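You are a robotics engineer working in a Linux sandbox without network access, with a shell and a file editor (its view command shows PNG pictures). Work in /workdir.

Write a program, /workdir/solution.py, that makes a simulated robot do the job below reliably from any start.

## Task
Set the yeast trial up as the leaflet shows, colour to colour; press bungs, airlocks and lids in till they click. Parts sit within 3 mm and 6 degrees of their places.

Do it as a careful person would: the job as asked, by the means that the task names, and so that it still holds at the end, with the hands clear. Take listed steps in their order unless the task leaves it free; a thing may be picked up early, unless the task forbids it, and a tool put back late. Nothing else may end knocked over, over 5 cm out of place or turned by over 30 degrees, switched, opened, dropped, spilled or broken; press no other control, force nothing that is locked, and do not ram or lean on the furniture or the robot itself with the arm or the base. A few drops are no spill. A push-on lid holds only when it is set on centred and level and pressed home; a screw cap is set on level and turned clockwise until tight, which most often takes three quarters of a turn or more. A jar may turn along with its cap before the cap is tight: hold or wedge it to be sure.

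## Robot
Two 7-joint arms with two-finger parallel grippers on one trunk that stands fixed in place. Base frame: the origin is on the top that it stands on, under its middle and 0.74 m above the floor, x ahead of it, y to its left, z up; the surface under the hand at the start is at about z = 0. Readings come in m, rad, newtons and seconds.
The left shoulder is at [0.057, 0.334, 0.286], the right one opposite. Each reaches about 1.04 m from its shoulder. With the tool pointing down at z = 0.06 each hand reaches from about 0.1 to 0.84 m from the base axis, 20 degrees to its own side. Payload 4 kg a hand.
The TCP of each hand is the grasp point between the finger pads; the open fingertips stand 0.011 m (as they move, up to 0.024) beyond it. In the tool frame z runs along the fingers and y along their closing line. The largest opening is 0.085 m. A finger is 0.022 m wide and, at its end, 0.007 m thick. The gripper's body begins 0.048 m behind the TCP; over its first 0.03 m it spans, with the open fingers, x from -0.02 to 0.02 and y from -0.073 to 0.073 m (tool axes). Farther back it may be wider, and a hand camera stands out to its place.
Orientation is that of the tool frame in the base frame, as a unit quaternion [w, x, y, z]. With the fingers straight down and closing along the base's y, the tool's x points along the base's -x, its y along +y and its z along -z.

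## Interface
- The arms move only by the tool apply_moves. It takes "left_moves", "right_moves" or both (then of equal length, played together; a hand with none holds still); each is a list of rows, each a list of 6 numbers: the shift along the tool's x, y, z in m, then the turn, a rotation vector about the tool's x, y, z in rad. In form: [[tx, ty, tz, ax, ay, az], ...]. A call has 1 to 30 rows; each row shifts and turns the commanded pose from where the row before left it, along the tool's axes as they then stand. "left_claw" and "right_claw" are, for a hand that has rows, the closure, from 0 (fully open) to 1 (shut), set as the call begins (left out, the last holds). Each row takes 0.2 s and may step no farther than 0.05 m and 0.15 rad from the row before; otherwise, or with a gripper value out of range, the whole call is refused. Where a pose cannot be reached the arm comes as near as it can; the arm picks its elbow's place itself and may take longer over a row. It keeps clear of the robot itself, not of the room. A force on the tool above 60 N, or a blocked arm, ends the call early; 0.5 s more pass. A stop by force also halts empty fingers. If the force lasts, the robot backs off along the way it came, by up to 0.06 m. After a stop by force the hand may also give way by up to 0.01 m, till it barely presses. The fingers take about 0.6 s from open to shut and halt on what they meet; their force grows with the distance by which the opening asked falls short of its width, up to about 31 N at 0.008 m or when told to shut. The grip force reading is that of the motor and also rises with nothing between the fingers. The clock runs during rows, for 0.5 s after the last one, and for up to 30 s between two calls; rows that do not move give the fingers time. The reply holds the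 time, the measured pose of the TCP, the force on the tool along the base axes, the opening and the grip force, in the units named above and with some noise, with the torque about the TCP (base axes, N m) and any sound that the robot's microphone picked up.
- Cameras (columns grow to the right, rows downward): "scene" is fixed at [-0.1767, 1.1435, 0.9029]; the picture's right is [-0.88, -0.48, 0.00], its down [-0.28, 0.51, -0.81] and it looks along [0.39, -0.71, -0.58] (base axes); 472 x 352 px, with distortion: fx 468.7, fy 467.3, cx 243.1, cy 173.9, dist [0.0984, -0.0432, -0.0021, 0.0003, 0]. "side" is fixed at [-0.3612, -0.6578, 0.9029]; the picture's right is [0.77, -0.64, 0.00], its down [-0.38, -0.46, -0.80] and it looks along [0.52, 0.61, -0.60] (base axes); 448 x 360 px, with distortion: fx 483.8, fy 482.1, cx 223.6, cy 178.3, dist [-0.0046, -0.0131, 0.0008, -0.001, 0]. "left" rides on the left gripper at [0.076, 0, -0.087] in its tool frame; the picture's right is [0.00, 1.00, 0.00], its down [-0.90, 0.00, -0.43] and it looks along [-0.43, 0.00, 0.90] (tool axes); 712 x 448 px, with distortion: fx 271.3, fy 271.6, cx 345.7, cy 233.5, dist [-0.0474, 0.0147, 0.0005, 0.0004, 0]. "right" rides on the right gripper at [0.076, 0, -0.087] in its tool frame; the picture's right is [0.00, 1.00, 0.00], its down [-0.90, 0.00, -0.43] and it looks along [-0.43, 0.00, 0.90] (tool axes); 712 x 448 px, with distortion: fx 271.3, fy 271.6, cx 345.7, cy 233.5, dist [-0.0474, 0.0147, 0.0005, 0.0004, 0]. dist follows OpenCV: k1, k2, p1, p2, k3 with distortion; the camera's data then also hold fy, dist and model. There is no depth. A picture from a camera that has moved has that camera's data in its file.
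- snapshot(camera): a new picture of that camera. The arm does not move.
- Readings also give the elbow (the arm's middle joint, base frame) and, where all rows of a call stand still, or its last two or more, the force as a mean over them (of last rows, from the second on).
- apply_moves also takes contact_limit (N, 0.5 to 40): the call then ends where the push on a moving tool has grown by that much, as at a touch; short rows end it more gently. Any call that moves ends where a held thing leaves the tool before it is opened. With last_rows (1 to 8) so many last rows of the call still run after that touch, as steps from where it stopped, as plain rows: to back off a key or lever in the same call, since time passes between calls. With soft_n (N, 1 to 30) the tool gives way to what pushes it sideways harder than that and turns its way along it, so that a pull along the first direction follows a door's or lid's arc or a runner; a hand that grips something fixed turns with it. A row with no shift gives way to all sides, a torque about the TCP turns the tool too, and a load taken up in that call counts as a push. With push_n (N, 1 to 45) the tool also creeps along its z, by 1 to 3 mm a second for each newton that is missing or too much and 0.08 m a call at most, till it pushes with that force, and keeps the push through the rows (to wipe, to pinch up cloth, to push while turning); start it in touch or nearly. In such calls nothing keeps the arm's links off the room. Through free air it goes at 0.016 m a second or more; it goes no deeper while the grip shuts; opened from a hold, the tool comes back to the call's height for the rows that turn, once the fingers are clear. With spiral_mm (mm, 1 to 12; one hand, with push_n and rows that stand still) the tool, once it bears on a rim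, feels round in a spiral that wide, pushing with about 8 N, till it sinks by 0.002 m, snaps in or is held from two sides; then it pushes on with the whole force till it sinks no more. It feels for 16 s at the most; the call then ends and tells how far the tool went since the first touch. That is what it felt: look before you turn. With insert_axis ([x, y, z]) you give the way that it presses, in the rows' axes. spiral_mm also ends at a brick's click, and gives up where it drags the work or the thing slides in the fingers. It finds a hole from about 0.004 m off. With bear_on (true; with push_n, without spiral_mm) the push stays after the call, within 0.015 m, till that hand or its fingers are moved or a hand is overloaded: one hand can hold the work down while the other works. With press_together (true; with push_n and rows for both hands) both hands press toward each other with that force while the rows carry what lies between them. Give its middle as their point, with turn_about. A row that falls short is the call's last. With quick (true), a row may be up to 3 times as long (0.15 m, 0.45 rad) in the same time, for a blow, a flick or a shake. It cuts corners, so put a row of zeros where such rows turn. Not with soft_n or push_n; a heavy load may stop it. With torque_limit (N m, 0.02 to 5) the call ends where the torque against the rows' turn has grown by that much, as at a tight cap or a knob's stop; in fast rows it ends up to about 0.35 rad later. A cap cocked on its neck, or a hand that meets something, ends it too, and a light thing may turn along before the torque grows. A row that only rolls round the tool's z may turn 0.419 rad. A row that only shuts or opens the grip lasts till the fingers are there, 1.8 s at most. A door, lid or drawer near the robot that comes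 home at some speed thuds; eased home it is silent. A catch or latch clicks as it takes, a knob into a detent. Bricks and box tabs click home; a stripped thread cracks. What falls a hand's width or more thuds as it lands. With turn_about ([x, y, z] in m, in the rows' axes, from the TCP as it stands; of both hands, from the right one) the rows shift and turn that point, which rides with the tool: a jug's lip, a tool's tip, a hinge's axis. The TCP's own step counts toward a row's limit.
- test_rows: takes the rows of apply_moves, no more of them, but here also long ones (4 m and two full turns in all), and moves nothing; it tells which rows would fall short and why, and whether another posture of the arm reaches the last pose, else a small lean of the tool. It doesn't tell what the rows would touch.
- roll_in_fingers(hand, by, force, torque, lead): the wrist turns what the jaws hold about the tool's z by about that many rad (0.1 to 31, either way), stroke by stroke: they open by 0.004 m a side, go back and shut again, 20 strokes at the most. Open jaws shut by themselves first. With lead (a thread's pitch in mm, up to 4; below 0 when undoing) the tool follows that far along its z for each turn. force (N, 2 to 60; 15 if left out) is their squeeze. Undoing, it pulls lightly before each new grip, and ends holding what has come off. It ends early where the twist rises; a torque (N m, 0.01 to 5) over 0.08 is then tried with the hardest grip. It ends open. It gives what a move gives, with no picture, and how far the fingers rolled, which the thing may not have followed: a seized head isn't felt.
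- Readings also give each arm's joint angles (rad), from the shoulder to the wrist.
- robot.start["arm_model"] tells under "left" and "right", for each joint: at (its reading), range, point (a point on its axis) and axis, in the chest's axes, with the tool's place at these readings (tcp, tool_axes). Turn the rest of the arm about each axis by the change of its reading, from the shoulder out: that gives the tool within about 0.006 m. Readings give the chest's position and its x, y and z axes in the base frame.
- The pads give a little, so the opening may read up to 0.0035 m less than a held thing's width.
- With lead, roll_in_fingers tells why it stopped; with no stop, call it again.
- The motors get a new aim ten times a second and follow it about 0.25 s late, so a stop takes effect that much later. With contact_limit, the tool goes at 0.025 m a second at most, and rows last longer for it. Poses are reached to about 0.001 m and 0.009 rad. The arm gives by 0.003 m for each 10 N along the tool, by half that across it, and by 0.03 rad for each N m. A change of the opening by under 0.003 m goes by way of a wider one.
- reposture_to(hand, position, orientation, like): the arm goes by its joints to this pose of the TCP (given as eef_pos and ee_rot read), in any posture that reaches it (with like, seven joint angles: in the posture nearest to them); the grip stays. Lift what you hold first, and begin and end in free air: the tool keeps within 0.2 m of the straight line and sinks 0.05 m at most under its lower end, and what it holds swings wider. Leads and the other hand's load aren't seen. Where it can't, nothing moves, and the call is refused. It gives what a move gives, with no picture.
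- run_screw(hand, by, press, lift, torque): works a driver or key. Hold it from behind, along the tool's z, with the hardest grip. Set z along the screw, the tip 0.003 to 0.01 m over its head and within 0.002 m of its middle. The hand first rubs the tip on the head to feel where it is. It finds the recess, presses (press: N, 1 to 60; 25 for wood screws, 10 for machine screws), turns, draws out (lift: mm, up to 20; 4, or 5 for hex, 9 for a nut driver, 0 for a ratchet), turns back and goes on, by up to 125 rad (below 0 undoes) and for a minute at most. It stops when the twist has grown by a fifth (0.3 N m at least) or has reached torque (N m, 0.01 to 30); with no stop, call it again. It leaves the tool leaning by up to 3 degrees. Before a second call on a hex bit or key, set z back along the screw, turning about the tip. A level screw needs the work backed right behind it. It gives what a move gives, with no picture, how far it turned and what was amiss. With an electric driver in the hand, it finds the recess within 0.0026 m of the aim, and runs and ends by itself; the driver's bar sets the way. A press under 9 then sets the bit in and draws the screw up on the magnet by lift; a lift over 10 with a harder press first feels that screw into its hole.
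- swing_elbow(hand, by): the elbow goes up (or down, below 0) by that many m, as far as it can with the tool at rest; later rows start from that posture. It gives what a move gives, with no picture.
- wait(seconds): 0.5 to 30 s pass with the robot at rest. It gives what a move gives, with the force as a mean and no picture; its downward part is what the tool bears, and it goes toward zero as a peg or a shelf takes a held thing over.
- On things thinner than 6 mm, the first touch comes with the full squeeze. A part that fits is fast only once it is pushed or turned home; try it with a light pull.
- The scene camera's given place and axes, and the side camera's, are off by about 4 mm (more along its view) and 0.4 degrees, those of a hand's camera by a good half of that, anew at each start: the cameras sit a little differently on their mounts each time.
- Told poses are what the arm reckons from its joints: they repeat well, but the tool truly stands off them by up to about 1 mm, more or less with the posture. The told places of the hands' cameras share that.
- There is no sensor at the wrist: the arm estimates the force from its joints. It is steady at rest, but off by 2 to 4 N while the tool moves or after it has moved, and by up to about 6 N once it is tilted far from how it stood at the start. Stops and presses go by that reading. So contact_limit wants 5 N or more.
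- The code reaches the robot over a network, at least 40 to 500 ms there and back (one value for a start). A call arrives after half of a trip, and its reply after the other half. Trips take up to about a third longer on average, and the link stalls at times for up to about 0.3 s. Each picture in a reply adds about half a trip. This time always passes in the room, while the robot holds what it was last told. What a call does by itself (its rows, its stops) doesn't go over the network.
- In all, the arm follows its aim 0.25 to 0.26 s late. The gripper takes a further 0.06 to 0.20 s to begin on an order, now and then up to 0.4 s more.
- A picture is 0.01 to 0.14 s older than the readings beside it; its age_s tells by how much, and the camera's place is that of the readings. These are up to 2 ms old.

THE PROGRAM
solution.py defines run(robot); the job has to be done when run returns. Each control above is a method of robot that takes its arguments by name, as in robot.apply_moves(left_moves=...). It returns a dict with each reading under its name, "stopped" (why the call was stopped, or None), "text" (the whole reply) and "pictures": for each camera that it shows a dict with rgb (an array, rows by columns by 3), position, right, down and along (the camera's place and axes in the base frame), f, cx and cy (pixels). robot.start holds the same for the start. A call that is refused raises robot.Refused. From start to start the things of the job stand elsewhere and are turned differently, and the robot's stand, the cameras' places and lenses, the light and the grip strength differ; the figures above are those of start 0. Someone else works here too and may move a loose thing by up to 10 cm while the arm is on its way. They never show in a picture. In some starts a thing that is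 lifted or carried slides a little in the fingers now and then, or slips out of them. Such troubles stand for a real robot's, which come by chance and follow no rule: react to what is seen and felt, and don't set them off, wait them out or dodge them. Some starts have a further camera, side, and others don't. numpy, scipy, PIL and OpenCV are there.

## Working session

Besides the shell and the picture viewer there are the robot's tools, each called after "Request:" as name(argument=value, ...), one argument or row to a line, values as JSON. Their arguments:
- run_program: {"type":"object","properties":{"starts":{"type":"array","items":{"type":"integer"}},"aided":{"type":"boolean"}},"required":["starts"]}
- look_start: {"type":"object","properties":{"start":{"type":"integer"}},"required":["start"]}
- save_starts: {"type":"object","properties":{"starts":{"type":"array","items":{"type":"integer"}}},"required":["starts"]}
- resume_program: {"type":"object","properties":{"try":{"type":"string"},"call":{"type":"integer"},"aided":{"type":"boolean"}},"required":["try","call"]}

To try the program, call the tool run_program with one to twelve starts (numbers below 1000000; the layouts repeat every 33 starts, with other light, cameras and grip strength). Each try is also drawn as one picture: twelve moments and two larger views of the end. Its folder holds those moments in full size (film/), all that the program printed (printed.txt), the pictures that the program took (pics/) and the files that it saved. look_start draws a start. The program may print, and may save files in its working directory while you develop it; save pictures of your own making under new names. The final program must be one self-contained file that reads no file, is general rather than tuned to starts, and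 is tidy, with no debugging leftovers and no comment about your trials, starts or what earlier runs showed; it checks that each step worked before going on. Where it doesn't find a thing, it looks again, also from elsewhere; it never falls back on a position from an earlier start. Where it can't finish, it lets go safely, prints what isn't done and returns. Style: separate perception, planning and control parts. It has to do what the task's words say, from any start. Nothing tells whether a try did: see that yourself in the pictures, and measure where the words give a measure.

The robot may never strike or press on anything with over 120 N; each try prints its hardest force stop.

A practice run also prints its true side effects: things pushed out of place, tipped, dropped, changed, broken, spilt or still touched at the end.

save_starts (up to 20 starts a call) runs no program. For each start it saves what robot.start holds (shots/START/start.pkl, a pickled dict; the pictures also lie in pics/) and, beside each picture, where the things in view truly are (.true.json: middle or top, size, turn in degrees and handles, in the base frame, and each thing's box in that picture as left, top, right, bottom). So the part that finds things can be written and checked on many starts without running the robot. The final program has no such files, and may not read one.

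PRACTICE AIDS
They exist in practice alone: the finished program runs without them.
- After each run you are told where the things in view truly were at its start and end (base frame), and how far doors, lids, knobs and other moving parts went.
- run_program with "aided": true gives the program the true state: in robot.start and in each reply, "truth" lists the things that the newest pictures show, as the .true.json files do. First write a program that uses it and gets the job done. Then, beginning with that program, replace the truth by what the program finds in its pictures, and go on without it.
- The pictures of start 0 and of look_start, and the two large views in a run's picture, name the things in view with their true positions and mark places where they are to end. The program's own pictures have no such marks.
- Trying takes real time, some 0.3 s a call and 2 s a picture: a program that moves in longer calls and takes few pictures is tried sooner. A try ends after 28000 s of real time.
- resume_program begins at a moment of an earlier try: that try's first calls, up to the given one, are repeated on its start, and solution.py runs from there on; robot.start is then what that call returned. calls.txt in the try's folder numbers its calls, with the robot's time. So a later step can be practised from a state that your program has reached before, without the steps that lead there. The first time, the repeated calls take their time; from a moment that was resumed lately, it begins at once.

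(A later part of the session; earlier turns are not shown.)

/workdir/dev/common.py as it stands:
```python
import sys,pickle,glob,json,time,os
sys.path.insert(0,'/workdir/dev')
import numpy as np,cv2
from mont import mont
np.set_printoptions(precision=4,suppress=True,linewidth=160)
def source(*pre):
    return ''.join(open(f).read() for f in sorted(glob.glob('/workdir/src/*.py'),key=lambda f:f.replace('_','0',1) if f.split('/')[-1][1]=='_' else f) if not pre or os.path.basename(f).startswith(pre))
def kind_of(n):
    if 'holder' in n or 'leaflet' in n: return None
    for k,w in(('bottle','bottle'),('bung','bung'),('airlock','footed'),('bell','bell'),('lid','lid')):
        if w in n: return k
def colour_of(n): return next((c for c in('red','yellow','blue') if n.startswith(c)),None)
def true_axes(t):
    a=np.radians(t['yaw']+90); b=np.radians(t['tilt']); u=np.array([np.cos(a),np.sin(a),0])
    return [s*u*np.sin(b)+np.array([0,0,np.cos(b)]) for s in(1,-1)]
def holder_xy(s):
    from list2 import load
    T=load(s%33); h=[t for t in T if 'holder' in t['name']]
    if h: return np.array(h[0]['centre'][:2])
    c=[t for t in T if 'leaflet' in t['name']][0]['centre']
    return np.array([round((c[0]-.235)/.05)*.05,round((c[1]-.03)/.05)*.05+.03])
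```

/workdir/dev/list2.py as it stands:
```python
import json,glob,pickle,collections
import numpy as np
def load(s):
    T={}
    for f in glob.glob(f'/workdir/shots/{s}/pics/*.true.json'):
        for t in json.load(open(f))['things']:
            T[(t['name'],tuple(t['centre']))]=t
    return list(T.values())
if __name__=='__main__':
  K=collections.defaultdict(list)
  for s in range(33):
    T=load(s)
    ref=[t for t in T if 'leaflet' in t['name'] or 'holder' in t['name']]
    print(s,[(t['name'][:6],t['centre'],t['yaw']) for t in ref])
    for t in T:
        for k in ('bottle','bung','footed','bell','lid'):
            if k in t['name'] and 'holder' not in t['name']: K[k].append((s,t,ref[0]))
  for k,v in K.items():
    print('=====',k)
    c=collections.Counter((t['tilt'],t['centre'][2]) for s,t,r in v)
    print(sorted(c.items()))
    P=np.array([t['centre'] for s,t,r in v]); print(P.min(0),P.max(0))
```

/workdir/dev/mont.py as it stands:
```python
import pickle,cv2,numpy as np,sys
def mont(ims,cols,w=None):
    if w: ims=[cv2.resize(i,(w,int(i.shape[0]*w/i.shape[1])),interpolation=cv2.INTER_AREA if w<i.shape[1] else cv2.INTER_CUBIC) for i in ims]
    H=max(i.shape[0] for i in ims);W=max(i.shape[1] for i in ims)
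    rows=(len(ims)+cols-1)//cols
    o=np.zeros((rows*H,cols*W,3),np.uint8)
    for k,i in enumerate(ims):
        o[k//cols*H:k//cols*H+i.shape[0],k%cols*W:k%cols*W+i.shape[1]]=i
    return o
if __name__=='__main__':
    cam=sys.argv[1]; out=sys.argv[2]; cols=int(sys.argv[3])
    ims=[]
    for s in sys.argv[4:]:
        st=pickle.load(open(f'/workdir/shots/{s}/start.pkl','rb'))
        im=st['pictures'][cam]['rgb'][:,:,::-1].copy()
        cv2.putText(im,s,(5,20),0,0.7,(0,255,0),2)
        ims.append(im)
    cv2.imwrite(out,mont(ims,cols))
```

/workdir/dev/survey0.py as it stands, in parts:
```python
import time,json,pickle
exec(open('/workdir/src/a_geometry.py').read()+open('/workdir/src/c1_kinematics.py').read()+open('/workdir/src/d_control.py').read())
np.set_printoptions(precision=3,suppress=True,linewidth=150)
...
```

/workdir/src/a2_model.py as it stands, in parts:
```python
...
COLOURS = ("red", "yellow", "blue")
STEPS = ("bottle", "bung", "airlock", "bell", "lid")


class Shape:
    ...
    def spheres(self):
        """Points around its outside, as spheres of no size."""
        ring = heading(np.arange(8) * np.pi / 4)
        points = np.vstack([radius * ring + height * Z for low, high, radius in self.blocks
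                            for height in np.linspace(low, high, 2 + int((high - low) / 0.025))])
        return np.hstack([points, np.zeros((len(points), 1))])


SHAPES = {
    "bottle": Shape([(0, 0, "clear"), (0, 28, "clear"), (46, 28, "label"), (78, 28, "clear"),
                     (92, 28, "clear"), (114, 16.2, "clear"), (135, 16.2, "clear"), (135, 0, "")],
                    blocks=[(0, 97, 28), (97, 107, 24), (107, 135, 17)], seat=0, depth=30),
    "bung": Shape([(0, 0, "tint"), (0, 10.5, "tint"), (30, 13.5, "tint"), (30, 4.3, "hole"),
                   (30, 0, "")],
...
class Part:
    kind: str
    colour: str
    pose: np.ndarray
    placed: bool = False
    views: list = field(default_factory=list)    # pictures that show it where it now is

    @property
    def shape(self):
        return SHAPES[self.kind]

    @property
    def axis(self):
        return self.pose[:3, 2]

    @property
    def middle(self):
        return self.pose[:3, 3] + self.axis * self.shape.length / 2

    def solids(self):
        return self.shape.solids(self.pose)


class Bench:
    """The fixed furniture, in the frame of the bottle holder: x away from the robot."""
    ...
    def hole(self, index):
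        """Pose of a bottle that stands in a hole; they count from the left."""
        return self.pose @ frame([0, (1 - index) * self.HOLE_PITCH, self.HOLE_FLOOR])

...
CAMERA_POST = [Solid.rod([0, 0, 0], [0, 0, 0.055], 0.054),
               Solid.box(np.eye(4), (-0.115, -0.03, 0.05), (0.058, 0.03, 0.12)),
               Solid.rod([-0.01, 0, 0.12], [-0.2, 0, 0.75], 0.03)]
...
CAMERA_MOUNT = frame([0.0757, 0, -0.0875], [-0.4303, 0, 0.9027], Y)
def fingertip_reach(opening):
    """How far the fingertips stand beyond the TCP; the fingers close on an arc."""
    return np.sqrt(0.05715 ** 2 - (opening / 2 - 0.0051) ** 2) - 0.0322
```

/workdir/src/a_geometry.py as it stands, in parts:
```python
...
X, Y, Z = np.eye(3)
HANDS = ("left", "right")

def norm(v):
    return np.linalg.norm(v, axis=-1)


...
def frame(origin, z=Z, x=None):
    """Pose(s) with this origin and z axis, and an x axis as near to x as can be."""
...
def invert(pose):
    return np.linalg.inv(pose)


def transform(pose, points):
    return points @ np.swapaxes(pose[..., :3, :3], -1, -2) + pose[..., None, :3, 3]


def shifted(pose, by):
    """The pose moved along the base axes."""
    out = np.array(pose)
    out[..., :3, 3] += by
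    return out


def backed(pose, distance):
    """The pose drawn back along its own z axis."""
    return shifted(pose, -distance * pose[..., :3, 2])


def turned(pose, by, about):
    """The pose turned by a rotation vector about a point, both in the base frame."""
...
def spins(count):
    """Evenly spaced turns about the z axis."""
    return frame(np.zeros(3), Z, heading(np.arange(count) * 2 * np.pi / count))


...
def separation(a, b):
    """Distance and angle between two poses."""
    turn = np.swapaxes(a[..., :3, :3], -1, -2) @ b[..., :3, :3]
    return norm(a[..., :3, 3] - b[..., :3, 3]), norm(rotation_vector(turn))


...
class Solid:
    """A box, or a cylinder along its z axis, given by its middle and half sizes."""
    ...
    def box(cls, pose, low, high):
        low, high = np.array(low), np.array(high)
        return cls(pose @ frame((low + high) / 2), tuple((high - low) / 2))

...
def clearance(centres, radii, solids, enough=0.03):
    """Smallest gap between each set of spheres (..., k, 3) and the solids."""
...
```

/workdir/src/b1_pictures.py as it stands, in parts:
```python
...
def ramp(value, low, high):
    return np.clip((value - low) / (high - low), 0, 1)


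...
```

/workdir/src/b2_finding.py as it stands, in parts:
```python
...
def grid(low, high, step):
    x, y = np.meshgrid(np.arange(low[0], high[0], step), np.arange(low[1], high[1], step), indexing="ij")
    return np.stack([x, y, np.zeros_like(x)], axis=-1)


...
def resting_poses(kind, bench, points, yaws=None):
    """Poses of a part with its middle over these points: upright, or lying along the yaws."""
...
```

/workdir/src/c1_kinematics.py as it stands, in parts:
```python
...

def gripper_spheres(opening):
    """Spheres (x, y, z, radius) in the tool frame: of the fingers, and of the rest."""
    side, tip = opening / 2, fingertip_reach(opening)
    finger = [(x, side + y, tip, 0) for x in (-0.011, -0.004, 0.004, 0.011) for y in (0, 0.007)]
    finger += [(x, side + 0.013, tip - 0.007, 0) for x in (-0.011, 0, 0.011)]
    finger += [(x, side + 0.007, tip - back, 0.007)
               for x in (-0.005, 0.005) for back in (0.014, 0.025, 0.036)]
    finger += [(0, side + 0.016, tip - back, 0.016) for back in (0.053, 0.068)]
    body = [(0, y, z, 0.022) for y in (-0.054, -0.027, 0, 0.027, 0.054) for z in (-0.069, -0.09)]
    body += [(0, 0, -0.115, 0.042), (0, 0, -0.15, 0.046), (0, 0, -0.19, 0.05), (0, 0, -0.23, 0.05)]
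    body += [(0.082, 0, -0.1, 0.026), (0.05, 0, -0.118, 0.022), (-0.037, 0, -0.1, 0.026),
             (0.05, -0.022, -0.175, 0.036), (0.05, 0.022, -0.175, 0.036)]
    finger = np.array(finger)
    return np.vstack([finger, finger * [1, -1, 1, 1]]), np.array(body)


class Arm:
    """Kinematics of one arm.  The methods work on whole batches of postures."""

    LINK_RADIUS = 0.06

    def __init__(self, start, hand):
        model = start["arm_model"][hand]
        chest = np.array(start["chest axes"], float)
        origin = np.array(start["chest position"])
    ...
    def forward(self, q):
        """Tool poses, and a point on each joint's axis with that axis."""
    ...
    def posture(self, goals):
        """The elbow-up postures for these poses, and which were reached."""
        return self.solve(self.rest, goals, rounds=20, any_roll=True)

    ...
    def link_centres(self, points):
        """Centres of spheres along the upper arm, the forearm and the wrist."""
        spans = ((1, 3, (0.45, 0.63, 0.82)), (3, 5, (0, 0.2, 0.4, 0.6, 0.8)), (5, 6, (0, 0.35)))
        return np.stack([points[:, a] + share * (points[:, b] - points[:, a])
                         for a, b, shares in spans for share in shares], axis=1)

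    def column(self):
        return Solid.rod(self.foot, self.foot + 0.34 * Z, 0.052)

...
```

View /workdir/dev/a.png

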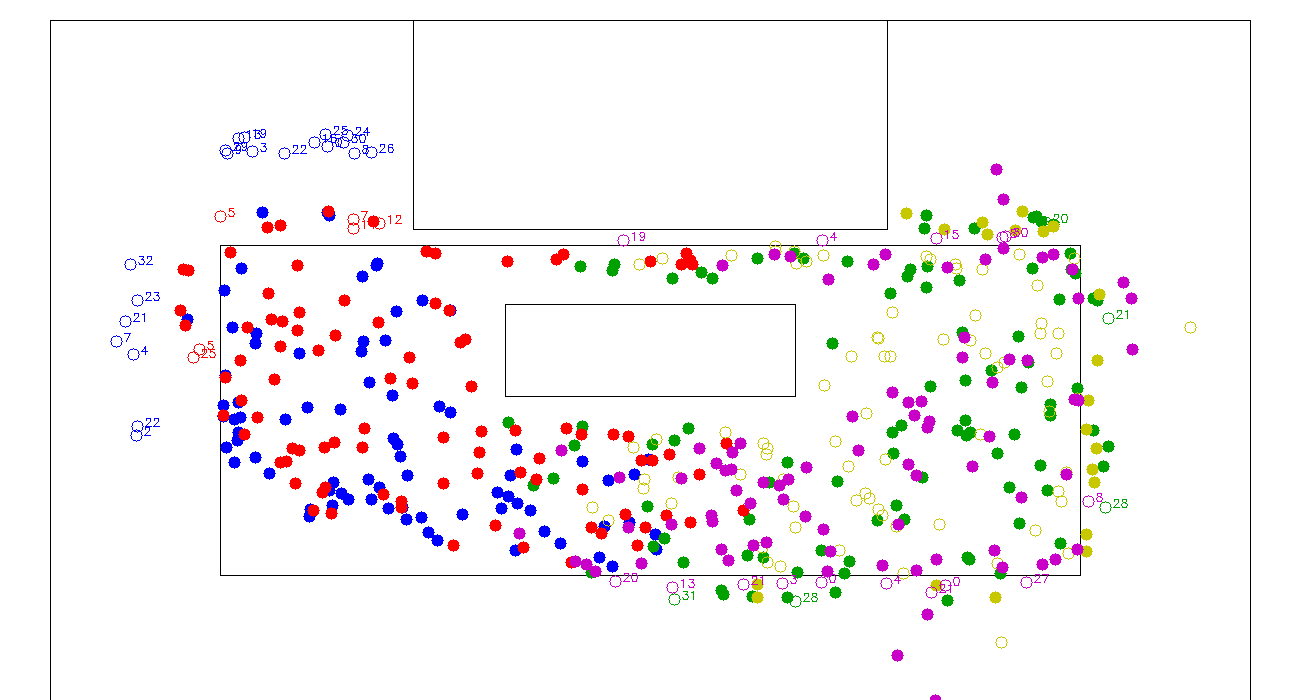

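```bash
cd /workdir; cat > src/c2_planner.py <<'E'
@dataclass
class Holds:
    """The ways to grip one kind of part, as poses of the tool in the part's frame."""
    poses: np.ndarray
    widths: np.ndarray
    costs: np.ndarray          # for carrying the part at all
    fitting_costs: np.ndarray  # on top of that, for fitting it into its place


# For each kind: heights of the pads' lowest corner on the part, and the tool's best tilt
# from the part's axis.  At a positive tilt the camera is on the side of the part's foot.
GRIP_HEIGHTS = {"bottle": (0.116, 0.050), "bung": (0.019, 0.011, 0.004), "airlock": (0.047, 0.060),
                "bell": (0.025, 0.016, 0.009), "lid": (0.0025, -0.004)}
BEST_TILT = {"bottle": 0, "bung": 0, "airlock": 45, "bell": 0, "lid": 0}
PAD_WIDTH, PAD_LENGTH = 0.022, 0.037
FINGER_SLACK = 0.008


@functools.cache
def holds_for(kind):
    shape, rows = SHAPES[kind], []
    along = np.arange(0.0005, shape.length, 0.001)
    tilts = [sign * tilt for tilt in (15, 30, 45, 60, 75, 90, 110, 130) for sign in (1, -1)]
    for degrees, low, beside in itertools.product([0] + tilts, GRIP_HEIGHTS[kind], (0, 0.0035, 0.007)):
        tilt = np.radians(abs(degrees))
        x, z = np.array([np.cos(tilt), 0, -np.sin(tilt)]), np.array([-np.sin(tilt), 0, -np.cos(tilt)])
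        corner = (beside + np.interp(abs(degrees), (0, 45, 90, 130), (0.011, 0, -0.009, 0.003))) * X + low * Z
        tips = corner - PAD_WIDTH / 2 * x
        offsets = along[:, None] * Z - tips
        touched = along[(np.abs(offsets @ x) < PAD_WIDTH / 2) & (np.abs(offsets @ z + PAD_LENGTH / 2) < PAD_LENGTH / 2)]
        if len(touched) < 7:
            continue
        width = 2 * np.interp(touched, shape.heights[1:-1], shape.radii[1:-1]).max()
        pose = frame(tips - fingertip_reach(width) * z, z, x * (1 if degrees >= 0 else -1))
        body = gripper_spheres(width)[1]
        if clearance(transform(pose, body[:, :3]), body[:, 3], shape.solids(np.eye(4))) < 0.004:
            continue
        cost = 0.15 * max(0, 10 - len(touched)) + 40 * beside + 0.002 * abs(degrees) + 0.1 * (degrees < 0)
        fitting = (abs(degrees - BEST_TILT[kind]) / 60) ** 2 + 0.5 * (degrees < 0)
        if kind == "airlock" and degrees < 30:
            fitting += 3    # its stem would be out of the camera's sight
        rows.append((pose, width, cost, fitting))
    return Holds(*(np.array(column) for column in zip(*rows)))


@dataclass
class Transfer:
    """One carry: the tool poses at which a hand takes a part and lets go of it."""
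    hand: str
    take: np.ndarray
    leave: np.ndarray
    goal: np.ndarray    # the part's pose as it is let go
    width: float
    cost: float
    final: bool


class Planner:
    """Finds grips, viewpoints and ways for the arms that keep clear of everything known."""

    HOVER = 0.09
    SPINS = spins(24)

    def __init__(self, arms, scene):
        self.arms, self.scene = arms, scene

    # ---- clearance

    def surroundings(self, hand, but=(), other_joints=None):
        """Solids around a hand; the other arm counts as parked unless its joints are given."""
        other = other_hand(hand)
        if other_joints is None:
            other_joints = self.parking(other)[1]
        return (self.scene.solids(but) + CAMERA_POST + [self.arms[other].column()]
                + self.arms[other].solids(other_joints))

    def arm_gap(self, hand, q, solids):
        arm = self.arms[hand]
        return clearance(arm.link_centres(arm.forward(q)[1]), arm.LINK_RADIUS, solids)

    def hand_gap(self, hand, poses, spheres, solids, enough=0.03):
        return clearance(transform(poses, spheres[..., :3]), spheres[..., 3],
                         solids + [self.arms[hand].column()], enough)

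    def gap(self, hand, q, spheres, solids):
        """Clearance of the whole arm with the spheres that ride on its tool."""
        poses = self.arms[hand].forward(q)[0]
        return np.minimum(self.hand_gap(hand, poses, spheres, solids), self.arm_gap(hand, q, solids))

    # ---- ways

    @functools.cache
    def parking(self, hand):
        side = np.sign(self.arms[hand].foot[1])
        pose = frame(self.arms[hand].foot + [0.24, side * 0.31, 0.37], -Z, X + side * Y)
        return pose, self.arms[hand].posture(pose[None])[0][0]

    def joint_line(self, hand, start, end, step):
        """Postures from start to end, so close that the tool moves by a step or a row's turn."""
        poses = self.arms[hand].forward(np.linspace(start, end, 25))[0]
        distance, angle = separation(poses[:-1], poses[1:])
        return np.linspace(start, end, 2 + int(24 * max(distance.max() / step, angle.max() / (3.3 * step))))

    def route(self, hand, start, goal, spheres, solids):
        """The shortest clear chain of postures from the joints at the start to the goal pose."""
        arm = self.arms[hand]
        here = arm.forward(start)[0][0]
        stops = [goal]
        for pose in (here, goal):
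            upright = frame(pose[:3, 3], -Z, pose[:3, 0] - pose[:3, 2] * pose[2, 0])
            stops += [shifted(pose, rise * Z) for rise in (0.05, 0.11, 0.19, 0.29) if pose[2, 3] + rise < 0.52]
            stops += [backed(pose, 0.06), shifted(pose, [-0.1, 0, 0.12]),
                      shifted(upright, max(0.05, 0.38 - pose[2, 3]) * Z),
                      frame(arm.foot * [1, 0.6, 0] + [0.27, 0, 0.43], -Z, upright[:3, 0])]
        stops = np.array(stops)
        postures, reached = arm.posture(stops)
        if not reached[0]:
            return None
        stops, postures = np.concatenate([[here], stops[reached]]), np.vstack([start, postures[reached]])
        gaps = self.gap(hand, postures, spheres, solids)
        margins = np.minimum(0.02, gaps - 0.003)
        usable = [k for k in range(1, len(stops)) if k == 1 or gaps[k] > min(0.02, gaps[:2].min())]
        queue, done = [(0.0, [0])], set()
        while queue:
            length, chain = heapq.heappop(queue)
            last = chain[-1]
            if last in done:
                continue
            if len(chain) > 1:
                ends = chain[-2:]
                path = self.joint_line(hand, *postures[ends], 0.015)
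                ease = np.minimum(1, np.arange(len(path)) / 4)
                needed = np.minimum(margins[ends[0]] + ease * (0.02 - margins[ends[0]]),
                                    margins[last] + ease[::-1] * (0.02 - margins[last]))
                if np.any(self.gap(hand, path, spheres, solids) < np.minimum(needed, margins[ends].min() + 0.008)):
                    continue
            if last == 1:
                return [(stops[k], postures[k]) for k in chain[1:]]
            done.add(last)
            for k in set(usable) - done:
                distance, angle = separation(stops[last], stops[k])
                step = 0.05 + max(distance, 0.15 * np.abs(postures[k] - postures[last]).max())
                heapq.heappush(queue, (length + step, chain + [k]))
        return None

    def viewpoint(self, hand, start, eyes, target, spheres, solids):
        """Of the tool poses that look at the target from one of the eyes, the nearest clear one."""
        eyes = np.atleast_2d(eyes)
        cameras = (frame(eyes, target - eyes)[:, None] @ spins(12)).reshape(-1, 4, 4)
        poses = turned(cameras, 0.25 * cameras[:, :3, 0], cameras[:, :3, 3]) @ invert(CAMERA_MOUNT)
        postures, reached = self.arms[hand].posture(poses)
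        costs = (np.abs(postures - start).max(axis=1) + 2 * poses[:, 2, 2]
                 + 0.5 * np.repeat(np.arange(len(eyes)), 12) / len(eyes))
        reached &= (self.gap(hand, postures, spheres, solids) > 0.025) & (self.arms[hand].room(postures) > 0.15)
        return poses[reached][costs[reached].argmin()] if reached.any() else None

    # ---- grips

    def access(self, hand, part, pose, wanted=None, final=False, but=()):
        """For each hold, the cost and the tool pose of its best use on the part at this pose:
        to come up to it with open fingers and lift it off, or the other way round."""
        holds, arm = holds_for(part.kind), self.arms[hand]
        solids = self.surroundings(hand, (part, *but))
        bearing = [self.scene.bench.ground, self.scene.bench.board]
        if final:
            bearing += self.scene.carrier_solids(pose)
        others = [solid for solid in solids if not any(solid is bearer for bearer in bearing[:2])]
        pose = frame(pose[:3, 3], pose[:3, 2], Z + 0.01 * X)
        index = np.repeat(np.flatnonzero(np.ones(len(holds.costs)) if wanted is None else wanted), len(self.SPINS))
        tools = pose @ np.tile(self.SPINS, (len(index) // len(self.SPINS), 1, 1)) @ holds.poses[index]
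        costs = 1.5 * np.abs(tools[:, 2, 1]) + 0.5 * (1 + tools[:, 2, 2]) ** 2
        shut, opened = (np.array([gripper_spheres(width + 2 * slack)[0] for width in holds.widths])
                        for slack in (0, FINGER_SLACK))
        body = gripper_spheres(0)[1]

        def require(margins, comfort=0.0):
            nonlocal index, tools, costs
            keep = margins > 0
            costs = costs + 1.5 * (1 - ramp(margins, 0, comfort + 1e-9)) ** 2
            index, tools, costs = index[keep], tools[keep], costs[keep]

        def along_ways(back, up):
            return np.stack([backed(tools, d) for d in back] + [shifted(tools, d * Z) for d in up])

        require(0.55 - np.maximum(tools[:, 2, 2], np.abs(tools[:, 2, 1])))
        require(self.hand_gap(hand, tools, shut[index], bearing) - 0.0012)
        require(self.hand_gap(hand, tools, body, solids) - 0.005)
        if final:
            others = [solid for solid in others if solid.distance(pose[:3, 3]) > 0.004 or solid is self.scene.bench.holder]
        ways = along_ways((0, 0.015, 0.03, 0.06, self.HOVER), (0.015, 0.035, 0.06))
        require(self.hand_gap(hand, ways, opened[index], others, 0.012).min(axis=0) - 0.002, 0.008)
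        ways = along_ways((0, 0.03, 0.06, self.HOVER), (0.03, 0.06))
        require(self.hand_gap(hand, ways, body, solids).min(axis=0) - 0.005, 0.02)
        for back, up in ((0, 0), (self.HOVER, 0), (0, 0.06)):
            if len(index):
                postures, reached = arm.posture(shifted(backed(tools, back), up * Z))
                roll = postures[:, 6] if back + up == 0 else 0
                margins = np.minimum(10 * (self.arm_gap(hand, postures, solids) - 0.008), arm.room(postures) - 0.12)
                costs = costs + 0.03 * np.square(roll)
                require(np.where(reached, margins, -1), 0.15)
        best_costs, best_tools = np.full(len(holds.costs), np.inf), np.zeros((len(holds.costs), 4, 4))
        order = np.argsort(-costs)
        best_costs[index[order]], best_tools[index[order]] = costs[order], tools[order]
        return best_costs, best_tools

    def takes(self, part, pose, but=()):
        """For each hand, what it costs to take the part with each hold, and the tool poses."""
        holds = holds_for(part.kind)
        options = {}
        for hand in HANDS:
            costs, tools = self.access(hand, part, pose, but=but)
            if part.kind == "bottle":    # it would swing in a grip far to the side of its middle
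                lever = norm((tools[:, :3, 3] - transform(pose, 0.055 * Z[None]))[:, :2])
                costs = np.where(lever > 0.035, np.inf, costs)
            options[hand] = costs + holds.costs, tools
        return options

    def carry(self, part, takes, goal, final):
        """The cheapest way to bring the part to the goal in one grip, or None."""
        holds, best = holds_for(part.kind), None
        for hand, (costs, tools) in takes.items():
            if np.isfinite(costs).any():
                leave_costs, leaves = self.access(hand, part, goal, np.isfinite(costs), final)
                total = costs + leave_costs + final * holds.fitting_costs
                k = total.argmin()
                if np.isfinite(total[k]) and (best is None or total[k] < best.cost):
                    best = Transfer(hand, tools[k], leaves[k], leaves[k] @ invert(holds.poses[k]),
                                    holds.widths[k], total[k], final)
        return best

    def free_spots(self, part):
        """Points on the board with room around them, the best first."""
        bench = self.scene.bench
        low, high = np.array(bench.BOARD)
        points = transform(bench.pose, grid(low + 0.04, high - 0.035, 0.015).reshape(-1, 3))
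        fixed = [bench.holder, *bench.sockets, *bench.stand, *CAMERA_POST, *(arm.column() for arm in self.arms.values())]
        loose = [solid for other in self.scene.parts if other is not part for solid in other.solids()]
        room = np.minimum(clearance((points + 0.03 * Z)[:, None], 0, loose, 0.075),
                          clearance((points + 0.03 * Z)[:, None], 0, fixed, 0.11) - 0.035)
        scores = room - 0.08 * norm(points - bench.pose[:3, 3] + 0.12 * X)
        scores[room < part.shape.radius + 0.02] = -np.inf
        spots = []
        while np.isfinite(scores.max()) and len(spots) < 4:
            spots.append(points[scores.argmax()])
            scores[norm(points - spots[-1]) < 0.11] = -np.inf
        return spots

    def put_down(self, part, takes, onward, good_enough):
        """The best way to set the part down in the open, or None; onward(pose) is the cost
        of what then remains to be done with it."""
        bench, best, least = self.scene.bench, None, np.inf
        for lying in (False, True)[part.kind == "airlock":]:
            for spot in self.free_spots(part):
                for yaw in (-np.pi / 2, np.pi / 2, np.pi, 0) if lying else (None,):
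                    goal = resting_poses(part.kind, bench, spot[None], yaw if yaw is None else np.array([yaw]))[0]
                    if lying and clearance(transform(goal, part.shape.spheres()[:, :3]), 0,
                                           self.scene.solids((part,))[2:]) < 0.012:
                        continue
                    transfer = self.carry(part, takes, goal, False)
                    if transfer and transfer.cost < least:
                        transfer.cost += onward(goal) + 2 * (lying and part.kind != "airlock")
                        if transfer.cost < least:
                            best, least = transfer, transfer.cost
                        if least < good_enough:
                            return best
            if best:
                break
        return best

    def next_transfer(self, part, seat):
        """The next carry toward the part's seat: straight there, or to a better place first."""
        takes = self.takes(part, part.pose)
        direct = self.carry(part, takes, seat, True)
        unavoidable = min(costs.min() for costs, _ in takes.values())
        if not np.isfinite(unavoidable) or (direct and direct.cost < unavoidable + 2.5):
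            return direct

        def onward(pose):
            transfer = self.carry(part, self.takes(part, pose), seat, True)
            return 1.5 + transfer.cost if transfer else 20.0
        staged = self.put_down(part, takes, onward, unavoidable + 3)
        return staged if staged and (direct is None or staged.cost < direct.cost) else direct

    def take_cost(self, part, pose, but=()):
        return min(costs.min() for costs, _ in self.takes(part, pose, but).values())
E
python3 - <<'E'
import re
p='/workdir/src/a_geometry.py'; s=open(p).read()
s=s.replace('''def norm(v):''','''def other_hand(hand):
    return HANDS[1 - HANDS.index(hand)]


def norm(v):''',1)
open(p,'w').write(s)
E
cat > src/a3_scene.py <<'E'
class Scene:
    """What is known of the workplace."""

    # Until the bench is found: a layer of parts, and a leaflet that runs along the whole table.
    UNSEEN = [Solid.box(np.eye(4), (0.08, -1, -0.1), (1, 1, 0.16)),
              Solid.box(frame([0.44, 0, 0.1], [0.193, 0, 0.265], X), (0, -1, 0), (0.3, 1, 0.35)),
              Solid.box(np.eye(4), (0.66, -1.5, 0), (1, 1.5, 1.5))]

    def __init__(self):
        self.bench = None
        self.order = COLOURS    # of the holes, from the left
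        self.parts = []
        self.ghosts = []        # solids to be kept clear of that are no known part

    def solids(self, but=()):
        if self.bench is None:
            return list(self.UNSEEN)
        return self.bench.solids() + self.ghosts + [solid for part in self.parts if part not in but
                                                    for solid in part.solids()]

    def loose(self, kind=None):
        return [part for part in self.parts if not part.placed and kind in (None, part.kind)]

    def fitted(self, kind, colour):
        return next((part for part in self.parts
                     if part.placed and (part.kind, part.colour) == (kind, colour)), None)

    def carrier(self, kind, colour):
        """The part that this one is fitted into; None for a bottle."""
        return self.fitted(CARRIERS.get(kind), colour)

    def mouth(self, kind, colour):
        """The middle of the opening that takes this part."""
        if kind == "bottle":
            return self.bench.hole(self.order.index(colour))[:3, 3] + SHAPES[kind].depth * Z
        return self.carrier(kind, colour).top

    def seat(self, kind, colour):
        """Where this part is when the hand lets go of it."""
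        return frame(self.mouth(kind, colour) - SHAPES[kind].depth * Z)

    def stack(self, point):
        """The fitted parts under a point."""
        return [part for part in self.parts if part.placed and norm((part.middle - point)[:2]) < 0.03]

    def finished_stacks(self):
        """The room that the trial takes up once it is complete."""
        return [solid for index in range(3) for shape in SHAPES.values()
                for solid in shape.solids(shifted(self.bench.hole(index), shape.seat * Z))]


E
python3 - <<'E'
p='/workdir/src/a2_model.py'; s=open(p).read()
s=s.replace('''STEPS = ("bottle", "bung", "airlock", "bell", "lid")
''','''STEPS = ("bottle", "bung", "airlock", "bell", "lid")
CARRIERS = {"bung": "bottle", "airlock": "bung", "bell": "airlock", "lid": "airlock"}
''')
s=s.replace('''    def solids(self):
        return self.shape.solids(self.pose)
''','''    @property
    def top(self):
        return self.pose[:3, 3] + self.axis * self.shape.length

    def solids(self):
        return self.shape.solids(self.pose)
''')
open(p,'w').write(s)
p='/workdir/src/c2_planner.py'; s=open(p).read()
s=s.replace('''        solids = self.surroundings(hand, (part, *but))
        bearing = [self.scene.bench.ground, self.scene.bench.board]
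        if final:
            bearing += self.scene.carrier_solids(pose)
        others = [solid for solid in solids if not any(solid is bearer for bearer in bearing[:2])]
''','''        stack = self.scene.stack(pose[:3, 3]) if final else []
        floor, others = np.split(np.array(self.surroundings(hand, (part, *but, *stack))), [2])
        bearing = list(floor) + [solid for below in stack for solid in below.solids()]
        others = list(others)
        solids = bearing + others
''')
s=s.replace('''        if final:
            others = [solid for solid in others if solid.distance(pose[:3, 3]) > 0.004 or solid is self.scene.bench.holder]
''','')
open(p,'w').write(s)
E
cat > dev/tp.py <<'E'
from common import *
from list2 import load
exec(source('a','b','c')); G=globals()
def true_pose(t,B=None):
    k=kind_of(t['name']); ax=true_axes(t)
    a=ax[0]
    if k=='lid' and t['tilt']>5 and B is not None:
        a=max(ax,key=lambda a:B.board.distance(np.array(t['centre'])*[1,1,0]+a*[.02,.02,0]))
    return frame(np.array(t['centre'])-a*SHAPES[k].length/2,a)
def world(s):
    st=pickle.load(open(f'/workdir/shots/{s%33}/start.pkl','rb'))
    A={h:Arm(st,h) for h in HANDS}; S=Scene(); S.bench=Bench(frame([*holder_xy(s),0]))
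    for t in load(s%33):
        if kind_of(t['name']): S.parts.append(Part(kind_of(t['name']),colour_of(t['name']),true_pose(t,S.bench)))
    return st,A,S,Planner(A,S)
def describe(p,t):
    H=invert(p.pose)@t.take
    return f"{t.hand[0]} {'fit ' if t.final else 'down'} c{t.cost:.1f} phi{np.degrees(np.arctan2(-H[2,0],-H[2,2])):.0f} lean{np.degrees(np.arccos(-t.take[2,2])):.0f}"
if __name__=='__main__':
  for k in STEPS: print(k,len(holds_for(k).costs),end=' ')
  print()
  for s in map(int,sys.argv[1:]):
    st,A,S,P=world(s); t0=time.time(); out=[]
    S.ghosts=S.finished_stacks()
    for p in S.loose():
        if p.kind=='bottle': continue
        c=P.take_cost(p,p.pose,[q for q in S.parts if STEPS.index(q.kind)<=STEPS.index(p.kind)])
        if c>2.5:
            S.ghosts=[]; tk=P.takes(p,p.pose); c0=min(x.min() for x,_ in tk.values())
            if c0<c-1:
                t=P.put_down(p,tk,lambda g:0,c0+1.5)
                out.append(f'early {p.kind} {c:.1f}>{c0:.1f} '+(describe(p,t) if t else 'NONE'))
                if t: p.pose=t.goal
            else: out.append(f'hard {p.kind} {c:.1f} {c0:.1f} {(p.middle-S.bench.pose[:3,3]).round(3)}')
            S.ghosts=S.finished_stacks()
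    S.ghosts=[]
    for k in STEPS:
        for col in COLOURS:
            p=[p for p in S.loose(k) if p.colour in(col,None)][0]
            for i in range(3):
                t=P.next_transfer(p,S.seat(k,col))
                if not t: out.append(f'FAIL {k} {col} {(p.middle-S.bench.pose[:3,3]).round(3)}'); break
                if not t.final or t.cost>2.5: out.append(f'{k} {col[0]} '+describe(p,t))
                p.pose=t.goal
                if t.final: break
            p.placed=True; p.colour=col; p.pose=shifted(S.bench.hole(COLOURS.index(col)),SHAPES[k].seat*Z)
    print(s,f'{time.time()-t0:.0f}s','; '.join(out))
E
python3 dev/tp.py 0 1 2
```

```text
bottle 69 bung 117 airlock 82 bell 117 lid 72 
0 17s early bung inf>0.2 r down c0.2 phi-30 lean30; airlock r r fit  c2.6 phi75 lean15
1 14s airlock r r fit  c3.4 phi75 lean15
2 16s early bell inf>0.1 l down c0.1 phi15 lean15; airlock b r fit  c4.3 phi110 lean36
```

```bash
cd /workdir; export OPENBLAS_NUM_THREADS=1 OMP_NUM_THREADS=1; (python3 dev/tp.py $(seq 3 17) > /tmp/p1.txt 2>&1 & python3 dev/tp.py $(seq 18 32) > /tmp/p2.txt 2>&1; wait); cat /tmp/p1.txt /tmp/p2.txt
```

```text
bottle 69 bung 117 airlock 82 bell 117 lid 72 
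3 19s bottle y l down c5.6 phi-90 lean0
4 17s hard lid inf inf [ 0.11  -0.172  0.016]; early bung inf>0.2 r down c0.3 phi30 lean30; airlock y l down c3.2 phi-110 lean25; FAIL lid red [ 0.11  -0.172  0.016]
5 20s early bell inf>0.2 r down c0.2 phi15 lean15; early bung inf>0.1 r down c0.2 phi-30 lean30; bung r l down c2.4 phi-45 lean39; bung y l fit  c3.1 phi75 lean18
6 15s 
7 15s bung y l fit  c3.8 phi75 lean17
8 15s early bell inf>0.2 r down c0.2 phi15 lean15; early lid inf>0.7 l down c0.8 phi-30 lean30
9 12s hard airlock inf inf [0.086 0.011 0.028]; early lid inf>0.8 l down c1.0 phi-30 lean30; FAIL airlock yellow [0.086 0.011 0.028]
10 14s airlock r l fit  c2.6 phi90 lean0
11 14s early bung inf>0.2 r down c0.3 phi15 lean15; hard airlock inf inf [ 0.087 -0.146  0.028]; FAIL airlock red [ 0.087 -0.146  0.028]; airlock y r down c4.4 phi110 lean36
12 13s early bell inf>0.1 l down c0.2 phi15 lean15; early bell inf>0.1 l down c0.1 phi15 lean15; hard bung inf inf [0.127 0.271 0.012]; FAIL bung yellow [0.127 0.271 0.012]
13 16s early bung inf>0.2 r down c0.8 phi15 lean15; lid y l fit  c2.6 phi45 lean45
14 14s hard airlock inf inf [ 0.099 -0.125  0.028]; early bung inf>0.2 r down c0.2 phi15 lean15; bung r l down c3.1 phi-60 lean28; FAIL airlock red [ 0.099 -0.125  0.028]
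15 13s early bell inf>0.1 l down c0.1 phi15 lean15; hard airlock inf inf [ 0.099 -0.144  0.028]; FAIL airlock yellow [ 0.099 -0.144  0.028]
16 17s airlock r l down c4.5 phi110 lean35
17 15s early bell inf>0.2 l down c0.2 phi30 lean30
bottle 69 bung 117 airlock 82 bell 117 lid 72 
18 16s early airlock 2.9>1.8 l down c2.0 phi-90 lean30
19 17s hard airlock inf inf [ 0.013 -0.227  0.028]; early bung inf>0.2 l down c0.2 phi15 lean15; hard lid inf inf [0.11  0.027 0.017]; bottle y l down c6.6 phi-90 lean0; FAIL airlock red [ 0.013 -0.227  0.028]; FAIL lid blue [0.11  0.027 0.017]
20 17s bell r r fit  c3.4 phi75 lean20
21 14s hard airlock inf inf [ 0.095 -0.081  0.028]; FAIL airlock red [ 0.095 -0.081  0.028]; bell b l down c2.5 phi45 lean44
22 15s bottle r l down c4.9 phi-90 lean0
23 16s airlock r l down c3.9 phi110 lean25; airlock y l fit  c2.7 phi90 lean0
24 17s hard airlock inf inf [ 0.104 -0.125  0.028]; bottle r l down c5.5 phi90 lean30; airlock y r fit  c2.8 phi75 lean21; FAIL airlock blue [ 0.104 -0.125  0.028]
25 13s 
26 13s bottle y l down c5.4 phi-75 lean33
27 13s early bell inf>0.1 r down c0.2 phi30 lean30; hard airlock inf inf [ 0.089 -0.156  0.028]; FAIL airlock yellow [ 0.089 -0.156  0.028]
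28 17s early lid inf>0.4 l down c0.4 phi15 lean15; FAIL airlock red [ 0.091 -0.28   0.028]; bell r l down c2.6 phi-60 lean29; bell b r down c2.7 phi-45 lean44
29 15s bottle y l down c4.9 phi-90 lean0; airlock b r fit  c2.9 phi75 lean21
30 14s early bung inf>0.3 r down c0.3 phi-30 lean30
31 17s hard airlock inf inf [ 0.092 -0.012  0.028]; FAIL airlock yellow [ 0.092 -0.012  0.028]; bell y r fit  c3.6 phi75 lean20
32 13s airlock y r down c2.7 phi110 lean20
```

```bash
cd /workdir; python3 - <<'E'
p='/workdir/src/c1_kinematics.py'; s=open(p).read()
a=s.index('def gripper_spheres'); b=s.index('class Arm')
s=s[:a]+'''def finger_spheres(opening):
    """Spheres (x, y, z, radius) in the tool frame that stand for the fingers and their links."""
    side, tip = opening / 2, fingertip_reach(opening)
    rows = [(x, side + y, tip, 0) for x in (-0.011, -0.004, 0.004, 0.011) for y in (0, 0.007)]
    rows += [(x, side + y, tip - back, 0) for x in (-0.011, 0.011) for y in (0, 0.012) for back in (0.007, 0.02)]
    rows += [(x, side + 0.007, tip - back, 0.007) for x in (-0.005, 0.005) for back in (0.012, 0.024, 0.036)]
    joint = np.array([0, side + 0.018, tip - 0.053, 0.013])
    knuckle = np.array([0, *(np.interp(opening, (0, 0.048, 0.085), values) for values in
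                             ((0.048, 0.054, 0.055), (-0.064, -0.076, -0.087))), 0.014])
    rows += [*np.linspace(joint, knuckle, 3), *((x, side + 0.002, tip - 0.052, 0.01) for x in (-0.01, 0.01))]
    return np.vstack([rows, np.array(rows) * [1, -1, 1, 1]])


HAND_SPHERES = np.array([
    (0, -0.022, -0.08, 0.022), (0, 0, -0.08, 0.022), (0, 0.022, -0.08, 0.022),                  # palm
    (0, 0, -0.115, 0.042), (0, 0, -0.15, 0.046), (0, 0, -0.19, 0.05), (0, 0, -0.23, 0.05),      # wrist
    (0.082, 0, -0.1, 0.026), (0.05, 0, -0.118, 0.022), (-0.037, 0, -0.1, 0.026),                # camera
    (0.05, -0.022, -0.175, 0.036), (0.05, 0.022, -0.175, 0.036)])


'''+s[b:]
open(p,'w').write(s)
p='/workdir/src/c2_planner.py'; s=open(p).read()
s=s.replace('''        body = gripper_spheres(width)[1]
        if clearance(transform(pose, body[:, :3]), body[:, 3], shape.solids(np.eye(4))) < 0.004:''','''        if clearance(transform(pose, HAND_SPHERES[:, :3]), HAND_SPHERES[:, 3], shape.solids(np.eye(4))) < 0.006:''')
s=s.replace('gripper_spheres(width + 2 * slack)[0]','finger_spheres(width + 2 * slack)').replace('''        body = gripper_spheres(0)[1]
''','').replace('tools, body, solids','tools, HAND_SPHERES, solids').replace('ways, body, solids','ways, HAND_SPHERES, solids')
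s=s.replace('"airlock": (0.047, 0.060)','"airlock": (0.047, 0.060, 0.034, -0.005)')
s=s.replace('''            keep = margins > 0
''','''            keep = margins > 0
            if DEBUG: print(hand,len(keep),keep.sum(),margins.max(initial=-9).round(4))
''').replace('FINGER_SLACK = 0.008','FINGER_SLACK = 0.007\nDEBUG=0')
open(p,'w').write(s)
p='/workdir/dev/tp.py'; s=open(p).read()
s=s.replace("for col in COLOURS:","for col in sorted(('yellow','red','blue'),key=lambda c:k=='bottle' and [p for p in S.loose(k) if p.colour==c][0].axis[2]>.5):")
open(p,'w').write(s)
E
export OPENBLAS_NUM_THREADS=1 OMP_NUM_THREADS=1; (python3 dev/tp.py 3 4 9 11 12 14 15 > /tmp/p1.txt 2>&1 & python3 dev/tp.py 19 21 24 27 28 31 > /tmp/p2.txt 2>&1; wait); cat /tmp/p1.txt /tmp/p2.txt
```

```text
bottle 73 bung 117 airlock 153 bell 117 lid 72 
3 26s bottle y l down c5.0 phi-90 lean0
4 22s hard lid inf inf [ 0.11  -0.172  0.016]; early bung inf>0.2 r down c0.3 phi30 lean30; airlock y r down c2.8 phi90 lean1; FAIL lid red [ 0.11  -0.172  0.016]
9 17s hard airlock inf inf [0.086 0.011 0.028]; early lid inf>0.8 l down c1.0 phi-30 lean30; FAIL airlock yellow [0.086 0.011 0.028]
11 20s early bung inf>0.2 r down c0.2 phi15 lean15; airlock y r down c4.4 phi90 lean0
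12 21s early bell inf>0.1 l down c0.1 phi15 lean15; early bell inf>0.1 l down c0.1 phi15 lean15; hard bung inf inf [0.127 0.271 0.012]; FAIL bung yellow [0.127 0.271 0.012]
14 20s early airlock 3.0>1.3 l down c1.4 phi110 lean20; early bung inf>0.1 l down c0.1 phi15 lean15
15 24s early bell inf>0.1 r down c0.1 phi15 lean15
bottle 73 bung 117 airlock 153 bell 117 lid 72 
19 24s early bung inf>0.2 l down c0.2 phi15 lean15; hard lid inf inf [0.11  0.027 0.017]; bottle y l down c5.5 phi-110 lean20; airlock r r down c3.5 phi75 lean21; FAIL lid blue [0.11  0.027 0.017]
21 20s early airlock inf>1.7 r down c2.5 phi-90 lean14; bell b l down c2.5 phi45 lean44
24 23s hard airlock inf inf [ 0.104 -0.125  0.028]; bottle r l down c5.1 phi90 lean15; FAIL airlock blue [ 0.104 -0.125  0.028]
27 19s early bell inf>0.1 r down c0.1 phi15 lean15; early airlock inf>1.3 r down c1.3 phi110 lean25
28 29s early lid inf>0.4 l down c0.4 phi15 lean15; bell y l down c2.6 phi-60 lean29; bell b r down c2.7 phi-45 lean44
31 28s early airlock inf>1.7 r down c1.9 phi110 lean20; bell r r fit  c3.3 phi75 lean20
```

```bash
cd /workdir; cat > dev/tp2.py <<'E'
import tp
from tp import *
for s,k,xy in((4,'lid',(.11,-.172)),(19,'lid',(.11,.027)),(9,'airlock',(.086,.011)),(24,'airlock',(.104,-.125)),(12,'bung',(.127,.271))):
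    st,A,S,P=world(s); o=S.bench.pose[:3,3]
    p=min(S.loose(k),key=lambda p:norm((p.middle-o)[:2]-xy)); print(s,k,p.middle-o,p.axis,[(q.kind,(q.middle-o).round(3),q.axis.round(1)) for q in S.parts if q is not p and norm(q.middle-p.middle)<.1])
    tp.G['DEBUG']=1; P.access('left' if o[1]+xy[1]>0 else 'right',p,p.pose,but=S.parts); tp.G['DEBUG']=0
E
python3 dev/tp2.py | tr '\n' ';' | sed 's/;\([0-9]\)/\n\1/g'
```

```text
4 lid [ 0.11  -0.172  0.016] [0.4873 0.3287 0.809 ] [('bell', array([ 0.057, -0.24 ,  0.03 ]), array([0., 0., 1.]))];right 1728 1244 0.5443;right 1244 104 0.0056;right 104 3 0.0178;right 3 0 -0.0163;right 0 0 -9.0
19 lid [0.11  0.027 0.017] [0.3948 0.4542 0.7986] [('bung', array([ 0.09 , -0.04 ,  0.027]), array([0., 0., 1.]))];left 1728 1244 0.5424;left 1244 143 0.0064;left 143 1 0.004;left 1 0 -0.0193;left 0 0 -9.0
9 airlock [0.086 0.011 0.028] [-0.2756 -0.9613  0.    ] [];right 3672 1020 0.5404;right 1020 349 0.0127;right 349 118 0.025;right 118 0 -0.0033;right 0 0 -9.0
24 airlock [ 0.104 -0.125  0.028] [-0.5    0.866  0.   ] [];right 3672 1020 0.5413;right 1020 439 0.0173;right 439 77 0.025;right 77 0 -0.0033;right 0 0 -9.0
12 bung [0.127 0.271 0.012] [-0.9907 -0.0867  0.1045] [('bung', array([0.097, 0.215, 0.027]), array([0., 0., 1.]))];left 2808 832 0.5491;left 832 64 0.0076;left 64 21 0.0163;left 21 0 -0.0023;left 0 0 -9.0;
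```

```bash
cd /workdir; python3 - <<'E'
p='/workdir/src/c2_planner.py'; s=open(p).read()
a=s.index('    def access('); b=s.index('    def takes(')
s=s[:a]+'''    def access(self, hand, part, pose, wanted=True, final=False, but=()):
        """For each hold, the cost and the tool pose of its best use on the part at this pose:
        to come up to it with open fingers and carry it off, or the other way round."""
        holds, arm = holds_for(part.kind), self.arms[hand]
        stack = self.scene.stack(pose[:3, 3]) if final else []
        ground, board, *others = self.surroundings(hand, (part, *but, *stack))
        bearing = [ground, board] + [solid for below in stack for solid in below.solids()]
        solids = bearing + others
        pose = frame(pose[:3, 3], pose[:3, 2], Z + 0.01 * X)
        index = np.flatnonzero(np.broadcast_to(wanted, holds.costs.shape))
        tools = ((pose @ self.SPINS) @ holds.poses[index, None]).reshape(-1, 4, 4)
        index = np.repeat(index, len(self.SPINS))
        costs = 1.5 * np.abs(tools[:, 2, 1]) + 0.5 * (1 + tools[:, 2, 2]) ** 2

        def require(margins, comfort=1e-9):
            nonlocal index, tools, costs
            keep = margins > 0
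            if DEBUG: print(hand,len(keep),keep.sum(),margins.max(initial=-9).round(4))
            costs = costs + 1.5 * (1 - ramp(margins, 0, comfort)) ** 2
            index, tools, costs = index[keep], tools[keep], costs[keep]

        def margin(poses, fingers):
            return np.minimum(self.hand_gap(hand, poses, fingers[index], others, 0.012) - 0.002,
                              0.5 * (self.hand_gap(hand, poses, HAND_SPHERES, solids) - 0.005)).min(axis=0)

        require(0.55 - np.maximum(tools[:, 2, 2], np.abs(tools[:, 2, 1])))
        require(self.hand_gap(hand, tools, holds.shut[index], bearing, 0.003) - 0.0012)
        require(margin(tools[None], holds.open))
        require(margin(np.stack([backed(tools, back) for back in (0, 0.015, 0.03, 0.06, self.HOVER)]), holds.open), 0.009)
        way_out = margin(np.stack([shifted(tools, rise * Z) for rise in (0.015, 0.035, 0.06)]), holds.shut)
        if not final:
            slanting = np.stack([backed(shifted(tools, self.LIFT * Z), back) for back in (0, 0.02, 0.04, 0.07)])
            load = part.shape.spheres()
            carried = self.hand_gap(hand, slanting @ invert(tools) @ pose, load, others, 0.012).min(axis=0)
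            way_out = np.maximum(way_out, np.minimum(margin(slanting, holds.shut), carried - 0.002))
        require(way_out, 0.004)
        for back, rise in ((0, 0), (self.HOVER, 0), (0, 0.06)):
            if len(index):
                postures, reached = arm.posture(shifted(backed(tools, back), rise * Z))
                margins = np.minimum(10 * (self.arm_gap(hand, postures, solids) - 0.008), arm.room(postures) - 0.12)
                costs = costs + 0.01 * np.square(postures[:, 6])
                require(np.where(reached, margins, -1), 0.15)
        best_costs, best_tools = np.full(len(holds.costs), np.inf), np.zeros((len(holds.costs), 4, 4))
        order = np.argsort(-costs)
        best_costs[index[order]], best_tools[index[order]] = costs[order], tools[order]
        return best_costs, best_tools

'''+s[b:]
s=s.replace('''    fitting_costs: np.ndarray  # on top of that, for fitting it into its place
''','''    fitting_costs: np.ndarray  # on top of that, for fitting it into its place
    shut: np.ndarray           # spheres of the fingers as they hold it
    open: np.ndarray           # and as they just clear it
''').replace("rows.append((pose, width, cost, fitting))","rows.append((pose, width, cost, fitting, finger_spheres(width), finger_spheres(width + 2 * FINGER_SLACK)))")
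s=s.replace("FINGER_SLACK = 0.007","FINGER_SLACK = 0.0045").replace("    HOVER = 0.09\n","    HOVER, LIFT = 0.09, 0.008\n")
open(p,'w').write(s)
p='/workdir/dev/tp.py'; s=open(p).read()
s=s.replace("a=max(ax,key=lambda a:B.board.distance(np.array(t['centre'])*[1,1,0]+a*[.02,.02,0]))","""u=max([X,-X,Y,-Y],key=lambda a:B.board.distance(np.array(t['centre'])*[1,1,0]+a*[.02,.02,0])); b=np.radians(t['tilt']); a=u*np.sin(b)+Z*np.cos(b)""")
s=s.replace("a=ax[0]","a=ax[int(os.environ.get('FLIP',0))]")
open(p,'w').write(s)
E
python3 dev/tp2.py | tr '\n' ';' | sed 's/;\([0-9]\)/\n\1/g';echo; FLIP=1 python3 dev/tp2.py | tr '\n' ';' | sed 's/;\([0-9]\)/\n\1/g'
```

```text
4 lid [ 0.11  -0.172  0.016] [0.5878 0.     0.809 ] [('bell', array([ 0.057, -0.24 ,  0.03 ]), array([0., 0., 1.]))];right 1728 1242 0.55;right 1242 258 0.0018;right 258 29 0.0097;right 29 29 0.0097;right 29 29 0.01;right 29 19 0.22;right 19 8 0.22;right 8 8 0.22
19 lid [0.11  0.027 0.017] [0.6018 0.     0.7986] [('bung', array([ 0.09 , -0.04 ,  0.027]), array([0., 0., 1.]))];left 1728 1242 0.55;left 1242 314 0.0018;left 314 17 0.0073;left 17 17 0.0073;left 17 17 0.01;left 17 17 0.22;left 17 12 0.22;left 12 12 0.22
9 airlock [0.086 0.011 0.028] [-0.2756 -0.9613  0.    ] [];right 3672 1020 0.5404;right 1020 349 0.0018;right 349 0 -0.0035;right 0 0 -9.0;right 0 0 -9.0
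24 airlock [ 0.104 -0.125  0.028] [-0.5    0.866  0.   ] [];right 3672 1020 0.5413;right 1020 439 0.0018;right 439 0 -0.0012;right 0 0 -9.0;right 0 0 -9.0
12 bung [0.127 0.271 0.012] [-0.9907 -0.0867  0.1045] [('bung', array([0.097, 0.215, 0.027]), array([0., 0., 1.]))];left 2808 832 0.5491;left 832 64 0.0018;left 64 9 0.0063;left 9 9 0.0063;left 9 9 0.0092;left 9 6 0.1745;left 6 6 0.12;left 6 6 0.2089;
4 lid [ 0.11  -0.172  0.016] [0.5878 0.     0.809 ] [('bell', array([ 0.057, -0.24 ,  0.03 ]), array([0., 0., 1.]))];right 1728 1242 0.55;right 1242 258 0.0018;right 258 29 0.0097;right 29 29 0.0097;right 29 29 0.01;right 29 19 0.22;right 19 8 0.22;right 8 8 0.22
19 lid [0.11  0.027 0.017] [0.6018 0.     0.7986] [('bung', array([ 0.09 , -0.04 ,  0.027]), array([0., 0., 1.]))];left 1728 1242 0.55;left 1242 314 0.0018;left 314 17 0.0073;left 17 17 0.0073;left 17 17 0.01;left 17 17 0.22;left 17 12 0.22;left 12 12 0.22
9 airlock [0.086 0.011 0.028] [0.2756 0.9613 0.    ] [];right 3672 1020 0.5404;right 1020 382 0.0018;right 382 4 0.0009;right 4 4 0.0007;right 4 4 0.0073;right 4 2 0.22;right 2 2 0.22;right 2 2 0.22
24 airlock [ 0.104 -0.125  0.028] [ 0.5   -0.866  0.   ] [];right 3672 1020 0.5413;right 1020 523 0.0018;right 523 6 0.0029;right 6 6 0.0029;right 6 6 0.0083;right 6 6 0.22;right 6 6 0.22;right 6 6 0.22
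12 bung [0.127 0.271 0.012] [0.9907 0.0867 0.1045] [('bung', array([0.097, 0.215, 0.027]), array([0., 0., 1.]))];left 2808 832 0.5491;left 832 126 0.0018;left 126 8 0.01;left 8 8 0.01;left 8 8 0.01;left 8 8 0.1553;left 8 8 0.09;left 8 8 0.189;
```

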